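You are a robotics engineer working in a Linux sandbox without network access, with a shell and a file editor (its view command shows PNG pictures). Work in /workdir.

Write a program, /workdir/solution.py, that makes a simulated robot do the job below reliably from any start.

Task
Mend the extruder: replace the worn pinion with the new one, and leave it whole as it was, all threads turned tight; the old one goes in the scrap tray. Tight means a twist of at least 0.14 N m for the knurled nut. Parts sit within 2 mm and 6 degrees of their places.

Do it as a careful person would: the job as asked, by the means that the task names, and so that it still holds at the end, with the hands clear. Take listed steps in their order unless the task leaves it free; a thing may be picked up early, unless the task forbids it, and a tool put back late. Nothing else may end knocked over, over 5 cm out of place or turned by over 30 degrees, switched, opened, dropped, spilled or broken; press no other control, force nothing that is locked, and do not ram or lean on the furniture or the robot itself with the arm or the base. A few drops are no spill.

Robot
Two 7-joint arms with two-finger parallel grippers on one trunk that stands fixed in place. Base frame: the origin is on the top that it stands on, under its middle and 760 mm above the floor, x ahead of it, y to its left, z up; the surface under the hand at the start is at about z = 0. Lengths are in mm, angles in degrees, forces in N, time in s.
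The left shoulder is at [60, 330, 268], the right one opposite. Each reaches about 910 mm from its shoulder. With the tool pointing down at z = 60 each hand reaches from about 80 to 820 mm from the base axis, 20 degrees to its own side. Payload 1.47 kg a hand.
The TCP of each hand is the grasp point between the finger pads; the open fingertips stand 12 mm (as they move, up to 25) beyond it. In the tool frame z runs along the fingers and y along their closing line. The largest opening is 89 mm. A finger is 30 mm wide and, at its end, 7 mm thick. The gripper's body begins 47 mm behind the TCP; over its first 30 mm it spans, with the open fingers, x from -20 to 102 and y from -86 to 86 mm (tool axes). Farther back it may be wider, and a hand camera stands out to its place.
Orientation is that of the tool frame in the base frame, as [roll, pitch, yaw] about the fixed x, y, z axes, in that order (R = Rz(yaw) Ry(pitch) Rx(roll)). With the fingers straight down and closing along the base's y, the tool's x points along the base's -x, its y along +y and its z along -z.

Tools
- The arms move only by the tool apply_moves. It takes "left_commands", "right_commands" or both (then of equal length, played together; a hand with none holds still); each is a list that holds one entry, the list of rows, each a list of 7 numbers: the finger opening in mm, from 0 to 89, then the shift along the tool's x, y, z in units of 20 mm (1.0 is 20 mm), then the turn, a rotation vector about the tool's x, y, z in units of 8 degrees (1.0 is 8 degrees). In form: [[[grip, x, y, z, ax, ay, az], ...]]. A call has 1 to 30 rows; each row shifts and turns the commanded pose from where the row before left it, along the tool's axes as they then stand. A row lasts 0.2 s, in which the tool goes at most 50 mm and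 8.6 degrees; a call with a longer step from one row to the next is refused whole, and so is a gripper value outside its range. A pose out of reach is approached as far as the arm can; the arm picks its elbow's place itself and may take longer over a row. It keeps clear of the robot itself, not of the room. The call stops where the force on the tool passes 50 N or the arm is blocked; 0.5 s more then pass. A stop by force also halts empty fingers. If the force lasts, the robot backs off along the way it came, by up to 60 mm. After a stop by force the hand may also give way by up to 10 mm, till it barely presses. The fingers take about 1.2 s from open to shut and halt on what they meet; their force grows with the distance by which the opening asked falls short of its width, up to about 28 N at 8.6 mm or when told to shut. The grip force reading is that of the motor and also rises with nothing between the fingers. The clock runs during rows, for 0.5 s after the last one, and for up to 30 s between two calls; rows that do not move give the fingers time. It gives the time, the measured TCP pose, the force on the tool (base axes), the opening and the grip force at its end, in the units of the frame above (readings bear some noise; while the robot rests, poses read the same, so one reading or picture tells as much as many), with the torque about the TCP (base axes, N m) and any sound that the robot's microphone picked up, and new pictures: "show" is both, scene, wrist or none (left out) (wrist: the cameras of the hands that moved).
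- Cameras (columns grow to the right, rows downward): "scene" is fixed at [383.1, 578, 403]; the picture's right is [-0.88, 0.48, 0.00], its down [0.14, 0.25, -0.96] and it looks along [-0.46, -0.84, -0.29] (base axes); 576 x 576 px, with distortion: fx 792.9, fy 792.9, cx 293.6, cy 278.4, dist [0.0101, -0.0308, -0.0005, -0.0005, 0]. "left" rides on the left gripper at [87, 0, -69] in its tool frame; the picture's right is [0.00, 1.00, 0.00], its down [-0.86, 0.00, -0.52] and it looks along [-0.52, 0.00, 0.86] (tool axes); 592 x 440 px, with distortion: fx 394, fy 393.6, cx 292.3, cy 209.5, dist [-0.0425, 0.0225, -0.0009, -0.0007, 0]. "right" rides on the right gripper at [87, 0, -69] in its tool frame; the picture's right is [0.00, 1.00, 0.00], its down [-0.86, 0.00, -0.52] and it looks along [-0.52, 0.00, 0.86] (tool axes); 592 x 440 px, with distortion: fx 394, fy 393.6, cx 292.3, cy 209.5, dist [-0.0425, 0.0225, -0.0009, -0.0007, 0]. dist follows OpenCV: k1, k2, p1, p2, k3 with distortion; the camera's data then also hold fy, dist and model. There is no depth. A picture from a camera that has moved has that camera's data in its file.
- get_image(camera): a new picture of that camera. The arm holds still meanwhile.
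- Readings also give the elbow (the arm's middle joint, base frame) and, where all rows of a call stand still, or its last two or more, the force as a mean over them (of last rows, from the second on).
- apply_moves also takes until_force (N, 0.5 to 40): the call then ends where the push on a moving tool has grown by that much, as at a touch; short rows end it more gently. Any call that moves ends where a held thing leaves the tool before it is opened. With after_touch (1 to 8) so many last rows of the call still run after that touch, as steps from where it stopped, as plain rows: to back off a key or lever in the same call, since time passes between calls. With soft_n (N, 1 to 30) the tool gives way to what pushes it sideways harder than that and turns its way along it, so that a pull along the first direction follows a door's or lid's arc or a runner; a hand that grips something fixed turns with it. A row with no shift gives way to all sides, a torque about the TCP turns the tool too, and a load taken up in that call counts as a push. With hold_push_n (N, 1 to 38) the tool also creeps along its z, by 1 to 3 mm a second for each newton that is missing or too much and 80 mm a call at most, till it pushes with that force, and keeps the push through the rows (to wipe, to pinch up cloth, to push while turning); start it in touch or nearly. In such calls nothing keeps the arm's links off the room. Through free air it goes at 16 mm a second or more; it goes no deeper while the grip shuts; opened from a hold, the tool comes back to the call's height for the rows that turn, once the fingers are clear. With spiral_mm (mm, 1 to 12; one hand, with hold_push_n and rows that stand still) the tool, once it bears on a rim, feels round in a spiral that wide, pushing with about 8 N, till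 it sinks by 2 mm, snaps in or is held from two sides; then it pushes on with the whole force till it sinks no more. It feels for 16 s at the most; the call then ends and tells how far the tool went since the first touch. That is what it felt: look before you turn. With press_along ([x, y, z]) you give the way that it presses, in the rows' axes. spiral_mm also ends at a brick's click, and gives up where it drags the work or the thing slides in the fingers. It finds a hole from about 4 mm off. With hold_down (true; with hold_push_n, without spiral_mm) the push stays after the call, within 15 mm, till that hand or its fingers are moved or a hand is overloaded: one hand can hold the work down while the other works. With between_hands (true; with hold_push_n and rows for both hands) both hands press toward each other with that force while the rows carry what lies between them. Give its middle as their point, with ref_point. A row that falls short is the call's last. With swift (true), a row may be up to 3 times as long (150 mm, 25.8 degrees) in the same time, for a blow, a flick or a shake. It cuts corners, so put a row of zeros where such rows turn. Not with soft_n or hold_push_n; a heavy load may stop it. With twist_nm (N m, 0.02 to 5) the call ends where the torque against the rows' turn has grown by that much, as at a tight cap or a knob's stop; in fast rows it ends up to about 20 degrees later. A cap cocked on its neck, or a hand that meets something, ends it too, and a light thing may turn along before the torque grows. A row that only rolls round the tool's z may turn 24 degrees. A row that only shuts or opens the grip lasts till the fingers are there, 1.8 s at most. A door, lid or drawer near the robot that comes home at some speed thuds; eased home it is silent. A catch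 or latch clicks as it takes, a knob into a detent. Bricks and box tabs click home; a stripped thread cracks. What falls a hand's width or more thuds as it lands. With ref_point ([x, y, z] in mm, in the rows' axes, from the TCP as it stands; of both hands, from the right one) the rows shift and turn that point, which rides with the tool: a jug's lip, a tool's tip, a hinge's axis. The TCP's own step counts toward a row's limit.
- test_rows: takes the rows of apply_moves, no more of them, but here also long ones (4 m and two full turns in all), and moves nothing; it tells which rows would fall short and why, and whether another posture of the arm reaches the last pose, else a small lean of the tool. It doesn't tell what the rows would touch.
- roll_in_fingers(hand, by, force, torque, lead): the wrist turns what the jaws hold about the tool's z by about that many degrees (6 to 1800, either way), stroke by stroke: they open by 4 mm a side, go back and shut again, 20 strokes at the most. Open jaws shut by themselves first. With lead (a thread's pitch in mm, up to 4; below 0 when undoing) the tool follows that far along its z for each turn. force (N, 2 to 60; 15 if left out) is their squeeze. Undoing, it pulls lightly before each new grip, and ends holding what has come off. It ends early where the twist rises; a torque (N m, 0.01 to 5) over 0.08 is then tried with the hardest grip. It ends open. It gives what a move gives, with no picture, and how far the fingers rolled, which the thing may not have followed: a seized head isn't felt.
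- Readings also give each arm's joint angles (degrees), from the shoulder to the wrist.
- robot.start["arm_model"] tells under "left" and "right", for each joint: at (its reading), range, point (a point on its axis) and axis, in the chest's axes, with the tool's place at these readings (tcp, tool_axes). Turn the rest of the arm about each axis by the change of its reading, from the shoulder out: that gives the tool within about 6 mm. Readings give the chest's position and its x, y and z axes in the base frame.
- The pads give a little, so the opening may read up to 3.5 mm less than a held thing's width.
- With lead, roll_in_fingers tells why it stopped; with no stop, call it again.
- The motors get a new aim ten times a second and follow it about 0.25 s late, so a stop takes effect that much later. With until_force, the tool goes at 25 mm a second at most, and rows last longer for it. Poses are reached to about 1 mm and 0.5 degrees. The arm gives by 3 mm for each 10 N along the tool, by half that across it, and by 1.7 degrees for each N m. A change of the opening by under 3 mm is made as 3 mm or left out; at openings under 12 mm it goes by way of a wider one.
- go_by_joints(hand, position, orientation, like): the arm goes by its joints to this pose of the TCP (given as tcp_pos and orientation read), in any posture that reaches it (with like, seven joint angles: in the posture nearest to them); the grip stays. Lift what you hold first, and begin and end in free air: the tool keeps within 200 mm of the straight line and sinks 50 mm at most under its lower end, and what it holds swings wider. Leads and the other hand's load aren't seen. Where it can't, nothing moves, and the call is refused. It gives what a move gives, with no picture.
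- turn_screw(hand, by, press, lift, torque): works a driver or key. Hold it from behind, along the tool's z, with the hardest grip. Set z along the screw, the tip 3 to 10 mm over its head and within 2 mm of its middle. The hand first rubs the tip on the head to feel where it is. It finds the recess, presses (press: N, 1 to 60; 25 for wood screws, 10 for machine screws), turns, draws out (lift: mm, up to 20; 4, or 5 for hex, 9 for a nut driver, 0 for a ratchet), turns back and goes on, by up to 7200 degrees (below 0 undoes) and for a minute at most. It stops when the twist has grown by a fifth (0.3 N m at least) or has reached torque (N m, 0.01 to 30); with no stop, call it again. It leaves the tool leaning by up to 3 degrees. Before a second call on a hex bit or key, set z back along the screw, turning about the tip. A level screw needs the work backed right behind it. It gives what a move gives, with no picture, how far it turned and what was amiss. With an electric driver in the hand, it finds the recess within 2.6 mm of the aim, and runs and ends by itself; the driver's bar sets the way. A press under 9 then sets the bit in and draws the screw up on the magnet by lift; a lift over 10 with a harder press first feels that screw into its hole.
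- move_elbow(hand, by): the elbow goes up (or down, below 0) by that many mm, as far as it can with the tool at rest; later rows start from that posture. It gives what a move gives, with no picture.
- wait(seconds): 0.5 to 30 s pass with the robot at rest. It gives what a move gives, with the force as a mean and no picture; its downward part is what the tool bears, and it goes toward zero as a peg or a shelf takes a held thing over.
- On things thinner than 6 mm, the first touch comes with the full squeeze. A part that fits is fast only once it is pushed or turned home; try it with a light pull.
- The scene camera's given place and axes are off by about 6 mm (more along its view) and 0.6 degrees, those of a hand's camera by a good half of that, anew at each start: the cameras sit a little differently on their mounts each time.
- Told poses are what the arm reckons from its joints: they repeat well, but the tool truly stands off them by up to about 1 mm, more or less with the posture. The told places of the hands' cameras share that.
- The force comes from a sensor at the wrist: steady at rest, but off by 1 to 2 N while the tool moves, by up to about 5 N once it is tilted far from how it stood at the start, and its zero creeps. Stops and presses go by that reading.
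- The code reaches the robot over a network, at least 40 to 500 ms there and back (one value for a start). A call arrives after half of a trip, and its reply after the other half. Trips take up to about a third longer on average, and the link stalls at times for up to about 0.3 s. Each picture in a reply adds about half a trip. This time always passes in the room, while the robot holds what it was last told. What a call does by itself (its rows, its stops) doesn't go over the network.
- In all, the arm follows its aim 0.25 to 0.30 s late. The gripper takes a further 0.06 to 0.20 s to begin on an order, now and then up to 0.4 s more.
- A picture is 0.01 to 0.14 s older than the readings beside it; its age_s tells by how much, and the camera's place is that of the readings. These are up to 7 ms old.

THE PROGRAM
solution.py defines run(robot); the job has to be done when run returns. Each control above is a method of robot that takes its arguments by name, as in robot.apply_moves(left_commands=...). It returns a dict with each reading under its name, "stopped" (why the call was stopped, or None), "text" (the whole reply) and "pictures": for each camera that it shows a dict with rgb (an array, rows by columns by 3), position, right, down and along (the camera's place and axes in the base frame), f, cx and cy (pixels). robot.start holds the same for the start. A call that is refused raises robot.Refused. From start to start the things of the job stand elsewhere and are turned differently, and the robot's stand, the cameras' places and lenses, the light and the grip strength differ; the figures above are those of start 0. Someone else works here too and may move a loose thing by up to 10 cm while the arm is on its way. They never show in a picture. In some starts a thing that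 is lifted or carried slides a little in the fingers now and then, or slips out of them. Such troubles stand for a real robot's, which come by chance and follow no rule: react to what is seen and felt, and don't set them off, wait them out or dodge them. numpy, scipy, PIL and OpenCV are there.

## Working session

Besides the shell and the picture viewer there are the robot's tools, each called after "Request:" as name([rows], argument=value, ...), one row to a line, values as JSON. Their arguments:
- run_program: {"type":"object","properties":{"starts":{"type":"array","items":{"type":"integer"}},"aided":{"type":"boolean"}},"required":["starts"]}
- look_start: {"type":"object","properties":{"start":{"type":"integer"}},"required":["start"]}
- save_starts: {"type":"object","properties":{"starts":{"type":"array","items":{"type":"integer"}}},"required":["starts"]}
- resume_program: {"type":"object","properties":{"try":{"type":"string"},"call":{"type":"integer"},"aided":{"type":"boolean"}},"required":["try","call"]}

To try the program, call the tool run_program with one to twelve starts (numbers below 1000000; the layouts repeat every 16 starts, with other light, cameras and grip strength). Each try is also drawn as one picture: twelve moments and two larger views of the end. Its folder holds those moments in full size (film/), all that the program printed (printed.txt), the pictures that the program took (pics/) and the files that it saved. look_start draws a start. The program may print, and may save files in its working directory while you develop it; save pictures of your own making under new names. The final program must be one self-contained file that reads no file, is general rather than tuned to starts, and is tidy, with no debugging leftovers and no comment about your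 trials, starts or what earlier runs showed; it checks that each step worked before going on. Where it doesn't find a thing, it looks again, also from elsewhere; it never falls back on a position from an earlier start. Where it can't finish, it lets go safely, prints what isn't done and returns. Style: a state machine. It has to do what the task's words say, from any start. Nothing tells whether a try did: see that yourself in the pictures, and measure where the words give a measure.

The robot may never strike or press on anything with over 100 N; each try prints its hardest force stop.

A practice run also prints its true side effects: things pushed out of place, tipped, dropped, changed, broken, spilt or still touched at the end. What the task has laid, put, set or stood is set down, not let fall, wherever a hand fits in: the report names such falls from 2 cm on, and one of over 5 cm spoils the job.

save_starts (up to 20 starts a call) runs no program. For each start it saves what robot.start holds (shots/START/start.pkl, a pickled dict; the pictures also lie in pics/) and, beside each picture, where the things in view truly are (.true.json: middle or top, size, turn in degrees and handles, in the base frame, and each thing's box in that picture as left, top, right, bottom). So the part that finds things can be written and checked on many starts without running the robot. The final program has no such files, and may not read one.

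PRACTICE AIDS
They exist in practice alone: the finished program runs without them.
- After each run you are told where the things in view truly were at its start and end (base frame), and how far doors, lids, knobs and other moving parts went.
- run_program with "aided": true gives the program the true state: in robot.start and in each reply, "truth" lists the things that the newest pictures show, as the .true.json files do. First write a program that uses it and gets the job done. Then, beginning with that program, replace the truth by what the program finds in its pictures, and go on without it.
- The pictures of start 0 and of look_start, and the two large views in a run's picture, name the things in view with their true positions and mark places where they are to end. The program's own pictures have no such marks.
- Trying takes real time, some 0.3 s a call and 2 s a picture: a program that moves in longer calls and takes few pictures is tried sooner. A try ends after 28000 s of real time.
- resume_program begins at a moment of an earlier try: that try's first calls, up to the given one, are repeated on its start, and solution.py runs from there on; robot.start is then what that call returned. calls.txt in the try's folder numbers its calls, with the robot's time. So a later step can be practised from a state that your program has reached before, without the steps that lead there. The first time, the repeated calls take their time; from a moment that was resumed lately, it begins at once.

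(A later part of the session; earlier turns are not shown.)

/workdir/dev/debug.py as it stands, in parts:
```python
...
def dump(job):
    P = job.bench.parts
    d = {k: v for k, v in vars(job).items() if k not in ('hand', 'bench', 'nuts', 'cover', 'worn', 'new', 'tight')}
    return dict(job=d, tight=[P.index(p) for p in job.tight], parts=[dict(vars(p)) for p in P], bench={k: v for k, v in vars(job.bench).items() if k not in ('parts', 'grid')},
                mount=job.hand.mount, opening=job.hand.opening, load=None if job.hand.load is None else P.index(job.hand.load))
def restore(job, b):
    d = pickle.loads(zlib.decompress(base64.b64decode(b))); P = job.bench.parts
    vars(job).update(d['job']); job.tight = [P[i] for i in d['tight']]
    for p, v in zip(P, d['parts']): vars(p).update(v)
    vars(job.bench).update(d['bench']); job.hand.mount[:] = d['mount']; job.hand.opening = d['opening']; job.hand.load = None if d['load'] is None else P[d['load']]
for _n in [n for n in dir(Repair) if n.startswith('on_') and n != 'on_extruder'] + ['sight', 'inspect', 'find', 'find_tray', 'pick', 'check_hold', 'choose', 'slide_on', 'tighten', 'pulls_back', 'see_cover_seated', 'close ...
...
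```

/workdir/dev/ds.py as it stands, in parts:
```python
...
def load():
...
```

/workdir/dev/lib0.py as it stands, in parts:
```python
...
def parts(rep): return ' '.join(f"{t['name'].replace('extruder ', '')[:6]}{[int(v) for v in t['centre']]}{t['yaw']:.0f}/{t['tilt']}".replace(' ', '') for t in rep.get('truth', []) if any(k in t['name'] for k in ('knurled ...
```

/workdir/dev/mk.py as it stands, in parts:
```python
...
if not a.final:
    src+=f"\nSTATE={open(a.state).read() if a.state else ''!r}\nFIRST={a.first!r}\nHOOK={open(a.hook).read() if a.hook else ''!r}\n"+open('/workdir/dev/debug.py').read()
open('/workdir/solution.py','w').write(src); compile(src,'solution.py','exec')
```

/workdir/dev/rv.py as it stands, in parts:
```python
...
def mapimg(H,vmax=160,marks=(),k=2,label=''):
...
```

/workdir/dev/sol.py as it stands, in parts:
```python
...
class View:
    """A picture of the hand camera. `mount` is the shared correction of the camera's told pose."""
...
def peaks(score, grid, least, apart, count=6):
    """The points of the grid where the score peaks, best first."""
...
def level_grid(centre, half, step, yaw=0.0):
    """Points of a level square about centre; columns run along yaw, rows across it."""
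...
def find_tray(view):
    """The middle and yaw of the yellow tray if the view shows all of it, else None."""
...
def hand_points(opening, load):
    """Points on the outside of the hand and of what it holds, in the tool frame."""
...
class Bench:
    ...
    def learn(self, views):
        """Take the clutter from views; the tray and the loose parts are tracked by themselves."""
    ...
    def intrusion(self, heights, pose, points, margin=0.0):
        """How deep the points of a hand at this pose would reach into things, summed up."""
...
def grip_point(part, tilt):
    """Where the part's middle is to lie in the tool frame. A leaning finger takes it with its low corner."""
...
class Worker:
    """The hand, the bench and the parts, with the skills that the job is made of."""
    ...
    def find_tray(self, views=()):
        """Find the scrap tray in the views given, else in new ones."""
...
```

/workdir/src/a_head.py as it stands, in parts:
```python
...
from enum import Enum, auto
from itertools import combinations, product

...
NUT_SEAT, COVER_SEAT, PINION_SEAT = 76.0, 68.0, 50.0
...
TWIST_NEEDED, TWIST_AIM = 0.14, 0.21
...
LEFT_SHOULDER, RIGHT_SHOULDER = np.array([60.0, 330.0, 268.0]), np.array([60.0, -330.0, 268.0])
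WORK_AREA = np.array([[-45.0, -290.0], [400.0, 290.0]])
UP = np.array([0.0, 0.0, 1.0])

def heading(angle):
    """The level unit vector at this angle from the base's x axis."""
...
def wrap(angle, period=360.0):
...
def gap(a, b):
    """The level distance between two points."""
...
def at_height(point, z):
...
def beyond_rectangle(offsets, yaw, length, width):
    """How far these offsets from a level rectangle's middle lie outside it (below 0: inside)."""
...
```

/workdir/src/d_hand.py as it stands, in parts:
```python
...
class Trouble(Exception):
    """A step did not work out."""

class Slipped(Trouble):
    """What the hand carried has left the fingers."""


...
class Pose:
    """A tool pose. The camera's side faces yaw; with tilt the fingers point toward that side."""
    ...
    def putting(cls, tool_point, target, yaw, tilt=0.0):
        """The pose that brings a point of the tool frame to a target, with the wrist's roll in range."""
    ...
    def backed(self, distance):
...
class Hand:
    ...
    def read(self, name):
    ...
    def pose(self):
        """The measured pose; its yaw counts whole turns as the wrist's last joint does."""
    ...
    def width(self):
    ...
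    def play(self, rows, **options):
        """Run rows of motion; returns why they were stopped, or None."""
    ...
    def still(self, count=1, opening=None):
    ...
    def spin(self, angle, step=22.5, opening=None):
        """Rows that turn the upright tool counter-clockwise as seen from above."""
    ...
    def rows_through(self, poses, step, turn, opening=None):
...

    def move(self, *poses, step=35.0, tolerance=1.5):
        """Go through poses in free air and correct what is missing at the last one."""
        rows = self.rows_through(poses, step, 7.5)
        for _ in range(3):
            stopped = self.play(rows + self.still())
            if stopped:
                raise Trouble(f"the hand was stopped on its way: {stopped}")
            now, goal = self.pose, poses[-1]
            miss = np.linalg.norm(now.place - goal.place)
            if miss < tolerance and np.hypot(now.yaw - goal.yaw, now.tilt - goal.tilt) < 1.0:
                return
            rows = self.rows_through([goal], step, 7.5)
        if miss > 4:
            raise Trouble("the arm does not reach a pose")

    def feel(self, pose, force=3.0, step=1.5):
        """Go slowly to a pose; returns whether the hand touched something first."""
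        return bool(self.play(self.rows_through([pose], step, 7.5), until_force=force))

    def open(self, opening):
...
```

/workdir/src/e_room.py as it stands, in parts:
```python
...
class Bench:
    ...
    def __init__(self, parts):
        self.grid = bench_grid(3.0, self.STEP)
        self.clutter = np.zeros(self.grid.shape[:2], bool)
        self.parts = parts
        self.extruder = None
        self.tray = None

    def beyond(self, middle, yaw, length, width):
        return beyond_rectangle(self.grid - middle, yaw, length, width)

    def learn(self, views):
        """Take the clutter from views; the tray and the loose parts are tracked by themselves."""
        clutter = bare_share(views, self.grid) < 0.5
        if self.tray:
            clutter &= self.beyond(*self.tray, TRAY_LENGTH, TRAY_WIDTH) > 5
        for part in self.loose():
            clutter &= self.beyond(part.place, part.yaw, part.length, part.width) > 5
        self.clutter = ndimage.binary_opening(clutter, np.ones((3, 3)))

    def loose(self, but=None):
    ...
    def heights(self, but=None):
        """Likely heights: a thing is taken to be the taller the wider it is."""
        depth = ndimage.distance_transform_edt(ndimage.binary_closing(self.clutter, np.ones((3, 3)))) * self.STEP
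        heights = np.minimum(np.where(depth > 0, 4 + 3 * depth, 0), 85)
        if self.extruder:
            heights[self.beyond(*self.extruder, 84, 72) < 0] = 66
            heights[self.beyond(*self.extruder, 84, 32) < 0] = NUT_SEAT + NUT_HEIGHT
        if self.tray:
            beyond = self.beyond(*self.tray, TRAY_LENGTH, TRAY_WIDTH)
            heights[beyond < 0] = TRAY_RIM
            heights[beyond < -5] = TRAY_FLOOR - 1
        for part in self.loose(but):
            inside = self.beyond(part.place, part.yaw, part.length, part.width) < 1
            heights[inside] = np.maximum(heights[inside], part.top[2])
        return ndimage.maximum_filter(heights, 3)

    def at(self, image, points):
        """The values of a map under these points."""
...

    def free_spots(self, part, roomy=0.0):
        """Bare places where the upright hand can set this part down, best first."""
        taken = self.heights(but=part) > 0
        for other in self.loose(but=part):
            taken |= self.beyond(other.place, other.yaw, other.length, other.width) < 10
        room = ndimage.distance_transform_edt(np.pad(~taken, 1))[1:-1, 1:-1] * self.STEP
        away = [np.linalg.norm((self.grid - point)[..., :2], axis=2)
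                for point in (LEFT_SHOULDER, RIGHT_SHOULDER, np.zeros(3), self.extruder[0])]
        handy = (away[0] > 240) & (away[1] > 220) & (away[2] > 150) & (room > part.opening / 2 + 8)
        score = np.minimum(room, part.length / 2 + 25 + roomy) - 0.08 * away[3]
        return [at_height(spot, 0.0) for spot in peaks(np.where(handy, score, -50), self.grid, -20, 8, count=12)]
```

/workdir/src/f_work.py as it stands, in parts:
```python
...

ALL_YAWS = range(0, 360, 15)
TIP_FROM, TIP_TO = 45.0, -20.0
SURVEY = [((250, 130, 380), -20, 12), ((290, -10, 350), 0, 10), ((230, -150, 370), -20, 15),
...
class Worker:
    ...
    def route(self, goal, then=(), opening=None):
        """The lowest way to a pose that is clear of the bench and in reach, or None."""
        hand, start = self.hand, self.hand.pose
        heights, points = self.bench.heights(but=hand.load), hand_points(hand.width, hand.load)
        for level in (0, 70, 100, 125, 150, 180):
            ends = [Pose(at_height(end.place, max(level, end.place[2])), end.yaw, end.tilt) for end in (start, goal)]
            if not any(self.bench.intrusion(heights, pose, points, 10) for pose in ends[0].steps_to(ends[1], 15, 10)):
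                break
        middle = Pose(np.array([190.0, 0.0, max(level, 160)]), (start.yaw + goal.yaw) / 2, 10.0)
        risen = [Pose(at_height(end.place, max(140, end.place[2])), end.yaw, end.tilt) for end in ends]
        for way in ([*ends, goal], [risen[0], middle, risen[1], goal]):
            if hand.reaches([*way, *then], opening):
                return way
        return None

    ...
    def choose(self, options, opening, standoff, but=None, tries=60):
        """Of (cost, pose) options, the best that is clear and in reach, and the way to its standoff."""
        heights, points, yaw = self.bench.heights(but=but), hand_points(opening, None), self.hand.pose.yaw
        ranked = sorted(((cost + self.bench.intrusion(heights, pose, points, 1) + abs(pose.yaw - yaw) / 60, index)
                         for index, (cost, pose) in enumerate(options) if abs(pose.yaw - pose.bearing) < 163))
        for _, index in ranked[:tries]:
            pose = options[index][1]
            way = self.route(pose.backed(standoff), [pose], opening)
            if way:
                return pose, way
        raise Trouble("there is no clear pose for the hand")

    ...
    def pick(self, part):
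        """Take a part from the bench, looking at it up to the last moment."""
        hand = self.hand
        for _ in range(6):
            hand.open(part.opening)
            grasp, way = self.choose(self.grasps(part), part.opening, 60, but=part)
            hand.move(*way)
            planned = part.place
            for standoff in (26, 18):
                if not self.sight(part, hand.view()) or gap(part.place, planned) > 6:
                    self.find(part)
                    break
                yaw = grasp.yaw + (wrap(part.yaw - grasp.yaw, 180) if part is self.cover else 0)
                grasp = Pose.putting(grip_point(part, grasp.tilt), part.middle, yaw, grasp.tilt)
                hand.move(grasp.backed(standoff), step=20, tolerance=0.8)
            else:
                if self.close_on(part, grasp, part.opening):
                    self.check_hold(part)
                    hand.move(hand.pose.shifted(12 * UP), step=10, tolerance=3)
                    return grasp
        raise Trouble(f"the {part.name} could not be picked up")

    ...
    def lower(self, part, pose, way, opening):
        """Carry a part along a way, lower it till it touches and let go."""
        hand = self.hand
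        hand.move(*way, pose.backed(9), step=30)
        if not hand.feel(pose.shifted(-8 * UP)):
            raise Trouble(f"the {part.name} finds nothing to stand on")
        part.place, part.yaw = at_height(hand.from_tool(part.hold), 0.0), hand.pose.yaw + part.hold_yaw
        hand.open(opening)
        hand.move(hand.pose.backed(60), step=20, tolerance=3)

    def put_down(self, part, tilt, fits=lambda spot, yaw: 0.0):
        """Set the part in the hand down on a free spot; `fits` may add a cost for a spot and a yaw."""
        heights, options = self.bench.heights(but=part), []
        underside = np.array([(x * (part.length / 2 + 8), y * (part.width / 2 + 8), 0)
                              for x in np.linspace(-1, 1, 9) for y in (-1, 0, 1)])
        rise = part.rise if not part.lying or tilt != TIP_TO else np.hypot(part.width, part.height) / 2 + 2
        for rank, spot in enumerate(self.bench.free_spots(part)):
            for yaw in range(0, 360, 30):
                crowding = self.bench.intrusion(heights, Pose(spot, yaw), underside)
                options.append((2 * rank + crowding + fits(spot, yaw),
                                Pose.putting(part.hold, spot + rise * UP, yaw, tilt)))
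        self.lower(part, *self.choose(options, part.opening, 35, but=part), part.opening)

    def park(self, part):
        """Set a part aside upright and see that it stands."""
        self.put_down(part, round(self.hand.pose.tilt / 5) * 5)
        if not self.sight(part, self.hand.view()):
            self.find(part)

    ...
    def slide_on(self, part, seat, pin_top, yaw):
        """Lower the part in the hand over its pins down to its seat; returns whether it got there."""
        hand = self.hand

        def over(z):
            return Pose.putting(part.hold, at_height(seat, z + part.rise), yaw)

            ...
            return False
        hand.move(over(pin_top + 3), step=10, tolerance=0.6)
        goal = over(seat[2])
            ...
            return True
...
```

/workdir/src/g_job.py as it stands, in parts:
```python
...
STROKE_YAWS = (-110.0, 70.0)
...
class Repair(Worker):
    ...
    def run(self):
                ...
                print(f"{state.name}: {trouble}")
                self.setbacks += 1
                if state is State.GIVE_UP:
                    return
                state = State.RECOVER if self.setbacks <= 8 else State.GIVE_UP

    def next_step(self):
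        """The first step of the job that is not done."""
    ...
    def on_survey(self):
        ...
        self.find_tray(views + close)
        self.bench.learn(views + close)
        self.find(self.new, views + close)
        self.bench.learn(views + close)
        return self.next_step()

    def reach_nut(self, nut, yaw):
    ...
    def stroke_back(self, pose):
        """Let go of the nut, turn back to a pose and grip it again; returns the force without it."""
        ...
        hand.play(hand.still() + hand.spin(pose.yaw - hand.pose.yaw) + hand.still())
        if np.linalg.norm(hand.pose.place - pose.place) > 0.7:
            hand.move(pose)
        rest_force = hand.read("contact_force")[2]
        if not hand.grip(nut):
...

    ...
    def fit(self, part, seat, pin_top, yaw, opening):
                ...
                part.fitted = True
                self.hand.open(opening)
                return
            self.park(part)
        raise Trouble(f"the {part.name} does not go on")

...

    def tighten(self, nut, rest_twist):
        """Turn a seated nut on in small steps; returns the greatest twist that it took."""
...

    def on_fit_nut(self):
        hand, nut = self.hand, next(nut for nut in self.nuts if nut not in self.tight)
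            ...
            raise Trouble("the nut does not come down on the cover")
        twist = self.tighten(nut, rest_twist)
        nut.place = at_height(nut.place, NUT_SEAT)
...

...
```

```bash
cd /workdir; python3 - <<'E'
import pickle,glob,numpy as np
from scipy.spatial.transform import Rotation as R
out=set()
for f in sorted(glob.glob('shots/*/start.pkl')):
    s=pickle.load(open(f,'rb')); A=R.from_euler('xyz',s['left_orientation'],degrees=True).as_matrix(); p=s['pictures']['left']
    out.add((tuple(np.round((np.array(p['position'])-s['left_tcp_pos'])@A).astype(int).tolist()),tuple(np.round(np.array(p['along'])@A,2).tolist()),round(p['f']),np.array(p['rgb']).shape,tuple(np.round(s['chest position']).tolist())))
print(len(glob.glob('shots/*/start.pkl')),out)
E
python3 - <<'E'
def sub(p,a,b):
    s=open(p).read(); assert a in s,(p,a); open(p,'w').write(s.replace(a,b))
p='/workdir/src/e_room.py'
sub(p,'''        self.clutter = np.zeros(self.grid.shape[:2], bool)''','''        self.clutter = np.zeros(self.grid.shape[:2])''')
sub(p,'''        """Take the clutter from views; the tray and the loose parts are tracked by themselves."""
''','''        """Take the clutter from views; the tray and the loose parts are tracked by themselves.

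        A thing counts as the taller the wider it is. Bulky gear ahead gets a wide berth for its lids.
        """
''')
sub(p,'''        self.clutter = ndimage.binary_opening(clutter, np.ones((3, 3)))
''','''        clutter = ndimage.grey_closing(ndimage.grey_opening(clutter, 3), 3)
        depth = ndimage.distance_transform_edt(clutter) * self.STEP
        self.clutter = clutter * np.minimum(4 + 3 * depth, 85)
        bulky = (depth > 42) & (self.grid[..., 0] > 220)
        if bulky.any():
            self.clutter[ndimage.distance_transform_edt(~bulky) * self.STEP < 75] = 170
''')
sub(p,'''        """Likely heights: a thing is taken to be the taller the wider it is."""
        depth = ndimage.distance_transform_edt(ndimage.binary_closing(self.clutter, np.ones((3, 3)))) * self.STEP
        heights = np.minimum(np.where(depth > 0, 4 + 3 * depth, 0), 85)
''','''        """The map of heights, without one part."""
        heights = self.clutter.copy()
''')
s=open(p).read(); s=s[:s.index('    def free_spots')]+'''    def room(self, but):
        """The map of the distance to the nearest thing, with space for the fingers round the loose parts."""
        taken = self.heights(but) > 0
        for other in self.loose(but):
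            taken |= self.beyond(other.place, other.yaw, other.length, other.width) < 10
        return ndimage.distance_transform_edt(np.pad(~taken, 1))[1:-1, 1:-1] * self.STEP

    def free_spots(self, room, width):
        """Bare places near the extruder where the upright hand can set down a part of this width."""
        away = [np.linalg.norm((self.grid - point)[..., :2], axis=2)
                for point in (LEFT_SHOULDER, RIGHT_SHOULDER, np.zeros(3), self.extruder[0])]
        handy = (away[0] > 235) & (away[1] > 200) & (away[2] > 130) & (room > width / 2 + 5)
        score = np.where(handy, np.minimum(room, width / 2 + 25) - 0.15 * away[3], -50)
        return [at_height(spot, 0.0) for spot in peaks(score, self.grid, -20, 7, count=40)]

'''
open(p,'w').write(s)

p='/workdir/src/f_work.py'
s=open(p).read(); a=s.index('    def put_down'); b=s.index('    def park')
s=s[:a]+'''    def set_down_options(self, part, tilt, fits):
        """The (cost, pose) options for setting down the part in the hand, with room for it and the fingers."""
        room, options = self.bench.room(but=part), []
        outline = np.array([(x * part.length / 2, y * part.width / 2) for x in np.linspace(-1, 1, 9) for y in (-1, 1)]
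                           + [(x, y * (part.opening / 2 + 4)) for x in (-12, 0, 12) for y in (-1, 1)])
        rise = np.hypot(part.width, part.height) / 2 + 2 if tilt == TIP_TO else part.rise
        for spot, yaw in product(self.bench.free_spots(room, part.width), range(0, 360, 30)):
            clearance = self.bench.at(room, spot + outline @ [heading(yaw), heading(yaw + 90)]).min()
            if clearance > 0:
                cost = gap(spot, self.bench.extruder[0]) / 5 + 4 * max(0, 12 - clearance) + fits(spot, yaw)
                options.append((cost, Pose.putting(part.hold, spot + rise * UP, yaw, tilt)))
        return options

    def put_down(self, part, tilt, fits=lambda spot, yaw: 0.0):
        """Set the part in the hand down on a free spot; `fits` may add a cost for a spot and a yaw."""
        self.lower(part, *self.choose(self.set_down_options(part, tilt, fits), part.opening, 35, but=part), part.opening)

'''+s[b:]
s=s.replace("for level in (0, 70, 100, 125, 150, 180):","for level in range(40, 230, 10):")
s=s.replace("hand.move(grasp.backed(standoff), step=20, tolerance=0.8)","hand.move(grasp.backed(standoff))")
s=s.replace("hand.move(over(pin_top + 3), step=10, tolerance=0.6)","hand.move(over(pin_top + 3))")
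s=s.replace("hand.move(*way, pose.backed(9), step=30)","hand.move(*way, pose.backed(9))")
open(p,'w').write(s)

p='/workdir/src/d_hand.py'
s=open(p).read(); a=s.index('    def move(self'); b=s.index('    def feel')
s=s[:a]+'''    def move(self, *poses, step=30.0):
        """Go through poses in free air. Down among the things on the bench, go slowly and stop at a touch."""
        legs = zip([self.pose, *poses], poses)
        for descending, group in groupby(legs, lambda leg: leg[1].place[2] < min(leg[0].place[2] - 3, LOW_AIR)):
            goals = [goal for _, goal in group]
            if descending:
                stopped = self.play(self.rows_through(goals, 5, 7.5), until_force=7)
            else:
                stopped = self.play(self.rows_through(goals, step, 7.5) + self.still())
            if stopped:
                raise Trouble(f"the hand was stopped on its way: {stopped}")
            if not self.is_at(goals[-1], 2.0):
                self.play(self.rows_through(goals[-1:], 5, 7.5) + self.still(), until_force=7)
            if not self.is_at(goals[-1], 5.0):
                raise Trouble("the arm does not reach a pose")

    def is_at(self, pose, within):
        """Whether the hand is within so many mm and degrees of a pose."""
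        now = self.pose
        return max(np.linalg.norm(now.place - pose.place), abs(now.yaw - pose.yaw), abs(now.tilt - pose.tilt)) < within

'''+s[b:]
open(p,'w').write(s)
sub('/workdir/src/a_head.py','from itertools import combinations, product','from itertools import combinations, groupby, product')
sub('/workdir/src/a_head.py','UP = np.array','LOW_AIR = 135.0\nUP = np.array')
import re
for p in ('/workdir/src/f_work.py','/workdir/src/g_job.py'):
    s=open(p).read(); s=re.sub(r', tolerance=[0-9.]+','',s); open(p,'w').write(s)
p='/workdir/src/g_job.py'
sub(p,'''        if np.linalg.norm(hand.pose.place - pose.place) > 0.7:
            hand.move(pose)
''','''        if not hand.is_at(pose, 1.3):
            hand.move(pose)
''')
s=open(p).read(); a=s.index('    def tighten'); b=s.index('    def on_fit_nut')
s=s[:a]+'''    def tighten(self, pose, rest_twist):
        """From a fresh grip, turn a seated nut on in small steps; returns the greatest twist that it took."""
        hand, twists = self.hand, [0.0]
        self.stroke_back(pose)
        while len(twists) < 25 and twists[-1] < TWIST_AIM:
            hand.play(hand.spin(-float(np.clip(50 * (TWIST_AIM - twists[-1]), 3, 8)), step=4) + hand.still(2))
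            twists.append(hand.read("torque")[2] - rest_twist)
            if max(twists[:-4], default=0) > max(TWIST_NEEDED + 0.03, *twists[-4:]):
                break
        return max(twists)

'''+s[b:]
s=s.replace("twist = self.tighten(nut, rest_twist)","twist = self.tighten(Pose(start.place + (NUT_SEAT - nut.place[2]) * UP, STROKE_YAWS[1] - 30), rest_twist)")
open(p,'w').write(s)
E
python3 dev/mk.py; sed -n 1,12p dev/e11.py | cut -c1-200; python3 -c "
import sys; sys.path.insert(0,'dev'); import ds,pickle
D=ds.load(); print(D.keys()); V=D[100]; print(len(V),V[0].keys()); print({k:v for k,v in list(pickle.load(open('dev/mounts.pkl','rb')).items())[:1]})"
```

```text
36 {((87, 0, -69), (-0.52, -0.0, 0.85), 394, (440, 592, 3), (0.0, -0.0, 268.0)), ((87, 0, -69), (-0.52, -0.0, 0.86), 394, (440, 592, 3), (-0.0, -0.0, 268.0)), ((86, 0, -70), (-0.52, 0.0, 0.86), 394, (440, 592, 3), (-0.0, -0.0, 268.0)), ((87, 0, -70), (-0.52, 0.0, 0.86), 394, (440, 592, 3), (-0.0, 0.0, 268.0))}
import re
def test(h, cur, pts, grip=30):
    rows = []; p0 = h.cp; R0 = h.cR; y0, t0 = cur
    for p, yaw, tilt in pts:
        p = np.array(p, float); n = int(max(1, np.ceil(abs(yaw - y0) / 60))); a = p0.copy()
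        for i in range(1, n + 1):
            R = down(y0 + (yaw - y0) * i / n, t0 + (tilt - t0) * i / n); q = a + (p - a) * i / n
            rows.append([grip, *(R0.T @ (q - p0) / 20), *(np.degrees(Rot.from_matrix(R0.T @ R).as_rotvec()) / 8)])
            p0, R0 = q, R
        y0, t0 = yaw, tilt
    t = h.r.test_rows(**{h.n + '_commands': [[[float(v) for v in r] for r in rows]]})['text']
    if 'every row' in t: return 'ok'
dict_keys([10, 14, 100, 101, 102, 103, 104, 105, 107, 108, 96, 97, 98, 99])
11 dict_keys(['tag', 'hand', 'pic', 'p', 'R', 'w', 'truth', 'J'])
{10: (array([-0.3 ,  0.75, -0.33, -0.27, -0.03,  0.04]), array([[131.45, -52.37,  90.09],
       [131.56,   7.29,  89.93]]))}
```

```bash
cd /workdir; cat > dev/t_park.py <<'E'
import sys; sys.path.insert(0,'/workdir/dev')
from rv import *; from sol import *; import ds, time
D=ds.load(); M=pickle.load(open('dev/mounts.pkl','rb')); ims=[]
class Rb: start={}
for k in (96,97,98,99,100,101,102,103,104,105,107,108,10,14):
    V=D[k]; w=Worker(Rb); m,tops=M[k]
    vs=[View(v['pic'],v['w'],m) for v in V if v['hand']=='left']
    w.bench.extruder=(tops.mean(0),90.); t=[t for v in vs if (t:=find_tray(v))]; w.bench.tray=t[0] if t else None
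    w.new.place=at_height(ds.tr(V,'pinion')['centre'],0); w.bench.learn(vs); res=[]
    for part in (*w.nuts,w.cover):
        part.hold=grip_point(part,0); t0=time.time()
        o=w.set_down_options(part,0,lambda s,y:0); H=w.bench.heights(but=part); pts=hand_points(part.opening,None)
        r=sorted(((c+w.bench.intrusion(H,p,pts,1),i) for i,(c,p) in enumerate(o) if abs(p.yaw-p.bearing)<163))
        c,i=r[0]; p=o[i][1]; part.place=at_height(p.place,0); part.yaw=p.yaw; part.fitted=False; res.append((p,part)); print(k,part.name,len(o),p.place[:2],round(p.yaw),round(c),end=' | ')
    print(round(time.time()-t0,2))
    im=mapimg(w.bench.heights(),170,k=1,label=str(k))
    for p,part in res: cv2.arrowedLine(im,(int((p.place[0]+45)/2),int((290-p.place[1])/2)),(int((p.place[0]+45+60*heading(p.yaw)[0])/2),int((290-p.place[1]-60*heading(p.yaw)[1])/2)),(255,0,255))
    ims.append(im)
cv2.imwrite('/tmp/m.png',np.vstack([np.hstack(ims[:7]),np.hstack(ims[7:])]))
E
rm /tmp/m.png; python3 dev/t_park.py
```

```text
96 nut 456 [205. -88.] 0 15 | 96 nut 464 [ 173. -158.] 0 19 | 96 cover 338 [181.  36.] 60 24 | 0.06
97 nut 414 [203. -10.] 0 14 | 97 nut 420 [191.  50.] 90 19 | 97 cover 128 [ 169. -130.] -120 38 | 0.05
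98 nut 450 [ 209. -124.] 0 15 | 98 nut 446 [169.  24.] 90 30 | 98 cover 236 [117.  70.] 30 39 | 0.06
99 nut 476 [205. -12.] 0 15 | 99 nut 480 [ 125. -110.] -90 17 | 99 cover 226 [181.  88.] 60 24 | 0.06
100 nut 444 [205. -12.] 0 15 | 100 nut 434 [199.  40.] 0 18 | 100 cover 190 [181. 102.] 0 27 | 0.06
101 nut 466 [203. -10.] 0 14 | 101 nut 432 [  91. -100.] -120 17 | 101 cover 180 [183.  84.] 90 24 | 0.06
102 nut 446 [203. -10.] 0 15 | 102 nut 428 [169.  60.] 60 18 | 102 cover 124 [185. 124.] 0 31 | 0.05
103 nut 462 [203. -12.] 0 14 | 103 nut 446 [193. -82.] -60 17 | 103 cover 208 [183.  86.] 60 24 | 0.06
104 nut 450 [205. -12.] 0 15 | 104 nut 424 [205. -66.] 0 17 | 104 cover 192 [ 163. -124.] -120 21 | 0.05
105 nut 412 [203. -12.] 0 14 | 105 nut 382 [ 157. -106.] -60 17 | 105 cover 98 [  -5. -134.] -90 42 | 0.04
107 nut 466 [201. -66.] 0 14 | 107 nut 472 [ 193. -132.] -60 17 | 107 cover 360 [183.  34.] 60 24 | 0.06
108 nut 418 [205.  38.] 0 15 | 108 nut 396 [205. -16.] 0 17 | 108 cover 140 [183. 124.] -60 39 | 0.05
10 nut 404 [203. -10.] 0 15 | 10 nut 386 [197.  42.] 0 18 | 10 cover 124 [  27. -130.] 30 30 | 0.05
14 nut 468 [203. -12.] 0 14 | 14 nut 454 [ 161. -100.] -60 16 | 14 cover 220 [181.  88.] 30 24 | 0.05
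```

View /tmp/m.png

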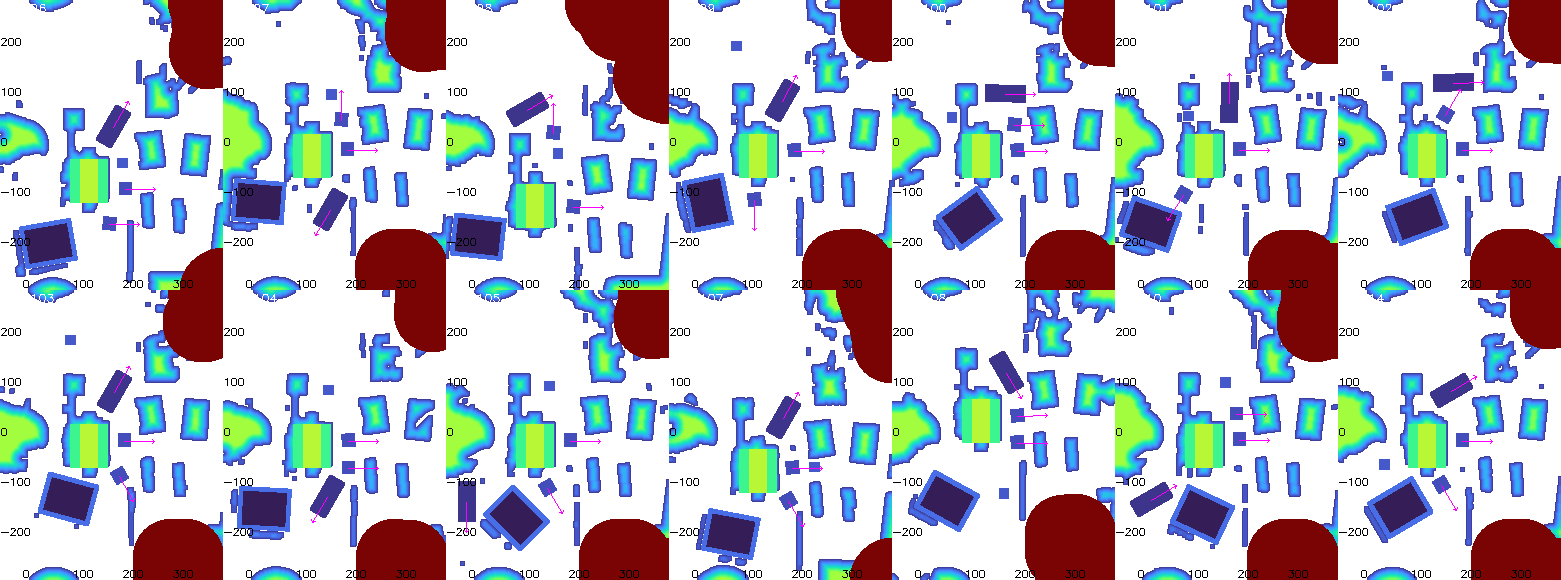

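```bash
cd /workdir; cat > dev/ed.py <<'E'
def sub(p,a,b):
    p='/workdir/src/'+p; s=open(p).read(); assert s.count(a)==1,(p,s.count(a),a); open(p,'w').write(s.replace(a,b))
def between(p,a,b,new):
    p='/workdir/src/'+p; s=open(p).read(); i=s.index(a); j=s.index(b,i+1) if b else len(s); open(p,'w').write(s[:i]+new+s[j:])
E
python3 - <<'E'
import sys; sys.path.insert(0,'/workdir/dev')
from ed import *
sub('e_room.py','np.minimum(4 + 3 * depth, 85)','np.minimum(6 * depth - 4, 80)')
sub('e_room.py','''        self.tray = None
''','''        self.tray = None
        self.kept_free = {}
        self.bumps = []
''')
sub('e_room.py','''        return ndimage.distance_transform_edt(np.pad(~taken''','''        for other, pose in self.kept_free.items():
            if other is not but and other.fitted:
                taken |= self.beyond(pose.place, pose.yaw, other.length, other.opening) < 6
        return ndimage.distance_transform_edt(np.pad(~taken''')
sub('e_room.py','(away[2] > 130) & (room > width / 2 + 5)','(away[2] > 130) & (self.grid[..., 0] > 10) & (room > width / 2 + 5)')
sub('e_room.py','''    def room(self, but):''','''    def bumps_near(self, pose):
        """How often the hand has met something at about this pose."""
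        return sum(gap(pose.place, bump.place) < 30 and abs(wrap(pose.yaw - bump.yaw)) < 50 for bump in self.bumps)

    def room(self, but):''')
sub('f_work.py','''        ranked = sorted(((cost + self.bench.intrusion(heights, pose, points, 1) + abs(pose.yaw - yaw) / 60, index)
                         for index''','''        ranked = sorted(((cost + self.bench.intrusion(heights, pose, points, 1) + 100 * self.bench.bumps_near(pose)
                          + abs(pose.yaw - yaw) / 60, index)
                         for index''')
sub('f_work.py','''        hand.open(opening)
        hand.move(pose.backed(40), step=15)
''','''        if touched:
            self.bench.bumps.append(pose)
        hand.open(opening)
        hand.move(pose.backed(40), step=15)
''')
sub('f_work.py','def set_down_options(self, part, tilt, fits):','def set_down_options(self, part, tilt, fits=None):')
sub('f_work.py','''4 * max(0, 12 - clearance) + fits(spot, yaw)
                options.append((cost, Pose''','''4 * max(0, 12 - clearance)
                options.append((cost + (fits(spot, yaw) if fits else 0), Pose''')
sub('f_work.py','fits=lambda spot, yaw: 0.0','fits=None')
sub('d_hand.py','''class Slipped(Trouble):''','''class Blocked(Trouble):
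    """The hand has not got to where it was sent."""


class Slipped(Trouble):''')
sub('d_hand.py','raise Trouble(f"the hand was stopped','raise Blocked(f"the hand was stopped')
sub('d_hand.py','raise Trouble("the arm does not reach','raise Blocked("the arm does not reach')
sub('g_job.py','''                self.setbacks += 1
''','''                self.setbacks += 1
                if isinstance(trouble, Blocked):
                    self.bench.bumps.append(self.hand.pose)
''')
sub('g_job.py','''        self.bench.learn(views + close)
        return self.next_step()
''','''        self.bench.learn(views + close)
        self.cover.hold = grip_point(self.cover, 0)
        self.bench.kept_free[self.cover] = self.choose(self.set_down_options(self.cover, 0), self.cover.opening, 35)[0]
        return self.next_step()
''')
E
python3 - <<'E'
p='/workdir/dev/t_park.py'; s=open(p).read()
s=s.replace("for part in (*w.nuts,w.cover):","for j,part in enumerate((w.cover,*w.nuts,w.cover)):").replace("c,i=r[0]; p=o[i][1]; ","c,i=r[0]; p=o[i][1]\n        if j==0: w.bench.kept_free[part]=p; continue\n        ")
open(p,'w').write(s)
p='/workdir/dev/debug.py'; s=open(p).read()
s=s.replace("if k not in ('parts', 'grid')},","if k not in ('parts', 'grid', 'kept_free', 'bumps')}, kept={P.index(k): vars(v) for k, v in job.bench.kept_free.items()},")
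s=s.replace("vars(job.bench).update(d['bench']);","vars(job.bench).update(d['bench']); job.bench.kept_free = {P[k]: Pose(**v) for k, v in d.get('kept', {}).items()};")
open(p,'w').write(s)
E
python3 dev/mk.py; rm /tmp/m.png; python3 dev/t_park.py
```

```text
96 nut 418 [205. -88.] 0 15 | 96 nut 424 [ 173. -158.] 0 19 | 96 cover 330 [181.  36.] 90 24 | 0.06
97 nut 404 [207. -24.] 0 22 | 97 nut 382 [189.  36.] 30 23 | 97 cover 128 [ 169. -130.] -120 38 | 0.05
98 nut 384 [ 209. -124.] -90 15 | 98 nut 384 [ 287. -126.] -60 31 | 98 cover 392 [179.  40.] -210 34 | 0.06
99 nut 444 [209. -26.] -90 15 | 99 nut 422 [183.  66.] 90 21 | 99 cover 218 [ 165. -120.] -120 20 | 0.05
100 nut 402 [209. -26.] -90 15 | 100 nut 382 [289. -28.] -60 31 | 100 cover 208 [183.  86.] 90 24 | 0.05
101 nut 400 [209. -24.] -90 15 | 101 nut 346 [  91. -100.] -120 17 | 101 cover 184 [165. 108.] 90 31 | 0.05
102 nut 392 [209. -24.] -90 16 | 102 nut 370 [  15. -132.] 0 32 | 102 cover 204 [183.  88.] 90 24 | 0.06
103 nut 396 [205. -40.] 0 15 | 103 nut 378 [ 179. -108.] 0 19 | 103 cover 218 [183.  86.] 90 24 | 0.06
104 nut 418 [205. -40.] 0 15 | 104 nut 396 [203.  12.] 0 16 | 104 cover 196 [ 165. -122.] -120 21 | 0.06
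105 nut 390 [209. -26.] -90 15 | 105 nut 384 [ 157. -106.] -60 17 | 105 cover 82 [361. -68.] 90 54 | 0.04
107 nut 410 [201. -66.] 0 14 | 107 nut 418 [ 193. -132.] -60 17 | 107 cover 356 [181.  48.] 90 26 | 0.06
108 nut 380 [205.  10.] -30 15 | 108 nut 384 [175. -50.] -60 19 | 108 cover 146 [183. 124.] -60 47 | 0.04
10 nut 394 [207. -24.] 0 22 | 10 nut 370 [197.  42.] 0 25 | 10 cover 122 [  27. -130.] 30 30 | 0.05
14 nut 402 [209. -26.] -90 15 | 14 nut 404 [ 161. -100.] -60 16 | 14 cover 218 [181.  88.] 60 24 | 0.05
```

View /tmp/m.png

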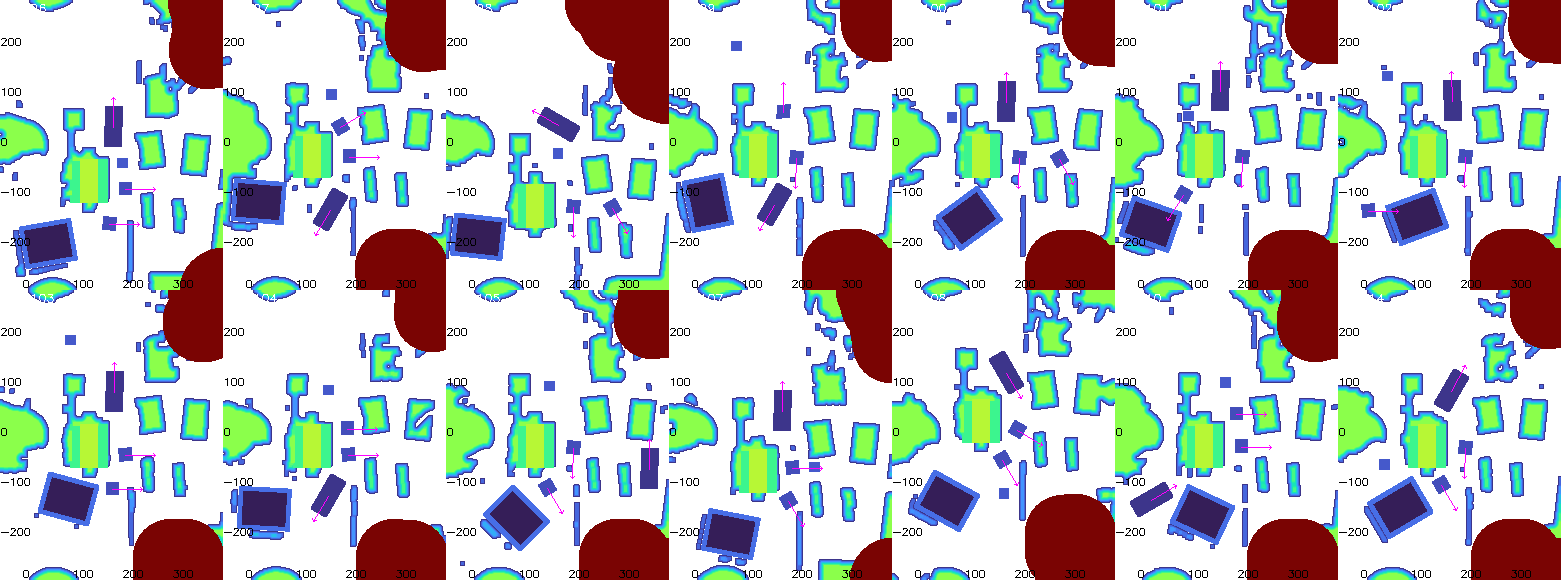

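```bash
cd /workdir; python3 - <<'E'
import sys; sys.path.insert(0,'/workdir/dev')
from ed import *
between('e_room.py','    def free_spots',None,'''    def free_spots(self, part):
        """The (cost, spot, yaw) of bare places near the extruder with room for a part and the fingers."""
        room, offsets = self.room(but=part).astype(np.float32), level_grid(np.zeros(3), 44, self.STEP)
        away = [np.linalg.norm((self.grid - point)[..., :2], axis=2)
                for point in (LEFT_SHOULDER, RIGHT_SHOULDER, np.zeros(3), self.extruder[0])]
        handy = (away[0] > 235) & (away[1] > 200) & (away[2] > 130) & (np.abs(self.grid[..., 0] - 160) < 150)
        for yaw in ALL_YAWS:
            footprint = np.minimum(beyond_rectangle(offsets, yaw, part.length, part.width),
                                   beyond_rectangle(offsets, yaw, 26, part.opening + 8)) < 0
            clearance = cv2.erode(room, footprint.astype(np.uint8))
            cost = np.where(handy & (clearance > 0), away[3] / 5 + 4 * np.maximum(0, 12 - clearance), 200)
            for spot in peaks(-cost, self.grid, -120, 20):
                yield self.at(cost, spot), at_height(spot, 0.0), yaw

''')
between('f_work.py','    def set_down_options','    def put_down','''    def set_down_options(self, part, tilt, fits=None):
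        """The (cost, pose) options for setting down the part in the hand."""
        rise = np.hypot(part.width, part.height) / 2 + 2 if tilt == TIP_TO else part.rise
        return [(cost + (fits(spot, yaw) if fits else 0), Pose.putting(part.hold, spot + rise * UP, yaw, tilt))
                for cost, spot, yaw in self.bench.free_spots(part)]

''')
sub('f_work.py','ALL_YAWS = range(0, 360, 15)\n','')
sub('a_head.py','LOW_AIR = 135.0\n','LOW_AIR = 135.0\nALL_YAWS = range(0, 360, 15)\n')
E
python3 dev/mk.py; rm /tmp/m.png; python3 dev/t_park.py | sed -E 's/[0-9]+ (nut|cover) [0-9]+ //g'
```

```text
[205. -92.] -15 15 | [ 167. -152.] -30 17 | [177.  48.] -195 26 | 0.13
[209. -24.] -45 15 | [181.  54.] 90 18 | [ 169. -122.] -120 24 | 0.12
[ 209. -124.] -45 15 | [ 281. -128.] -120 30 | [175.  38.] 0 33 | 0.13
[211. -28.] -45 16 | [179.  64.] 90 20 | [ 159. -122.] -120 20 | 0.12
[203. -24.] 0 14 | [ 187. -110.] 0 20 | [177.  80.] 90 23 | 0.12
[207. -22.] -30 15 | [  93. -100.] -150 17 | [ 169. -130.] -105 23 | 0.12
[201. -22.] 0 14 | [ 185. -106.] 0 25 | [177. 100.] -195 26 | 0.13
[201. -16.] 0 14 | [197. -72.] -15 16 | [177.  98.] -195 26 | 0.11
[211. -28.] -45 16 | [199.  34.] 15 25 | [ 159. -124.] -120 21 | 0.12
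[209. -26.] -45 15 | [191.  44.] 45 25 | [ 173. -116.] -105 34 | 0.13
[ 203. -112.] 0 16 | [201. -62.] 0 14 | [165.  68.] 75 29 | 0.13
[199. -12.] 0 16 | [179. 116.] 90 20 | [121. -72.] -45 25 | 0.13
[209. -26.] -45 16 | [181.  54.] 90 22 | [  45. -126.] -120 28 | 0.12
[209. -28.] -45 15 | [ 169. -102.] -60 17 | [181.  86.] 60 24 | 0.14
```

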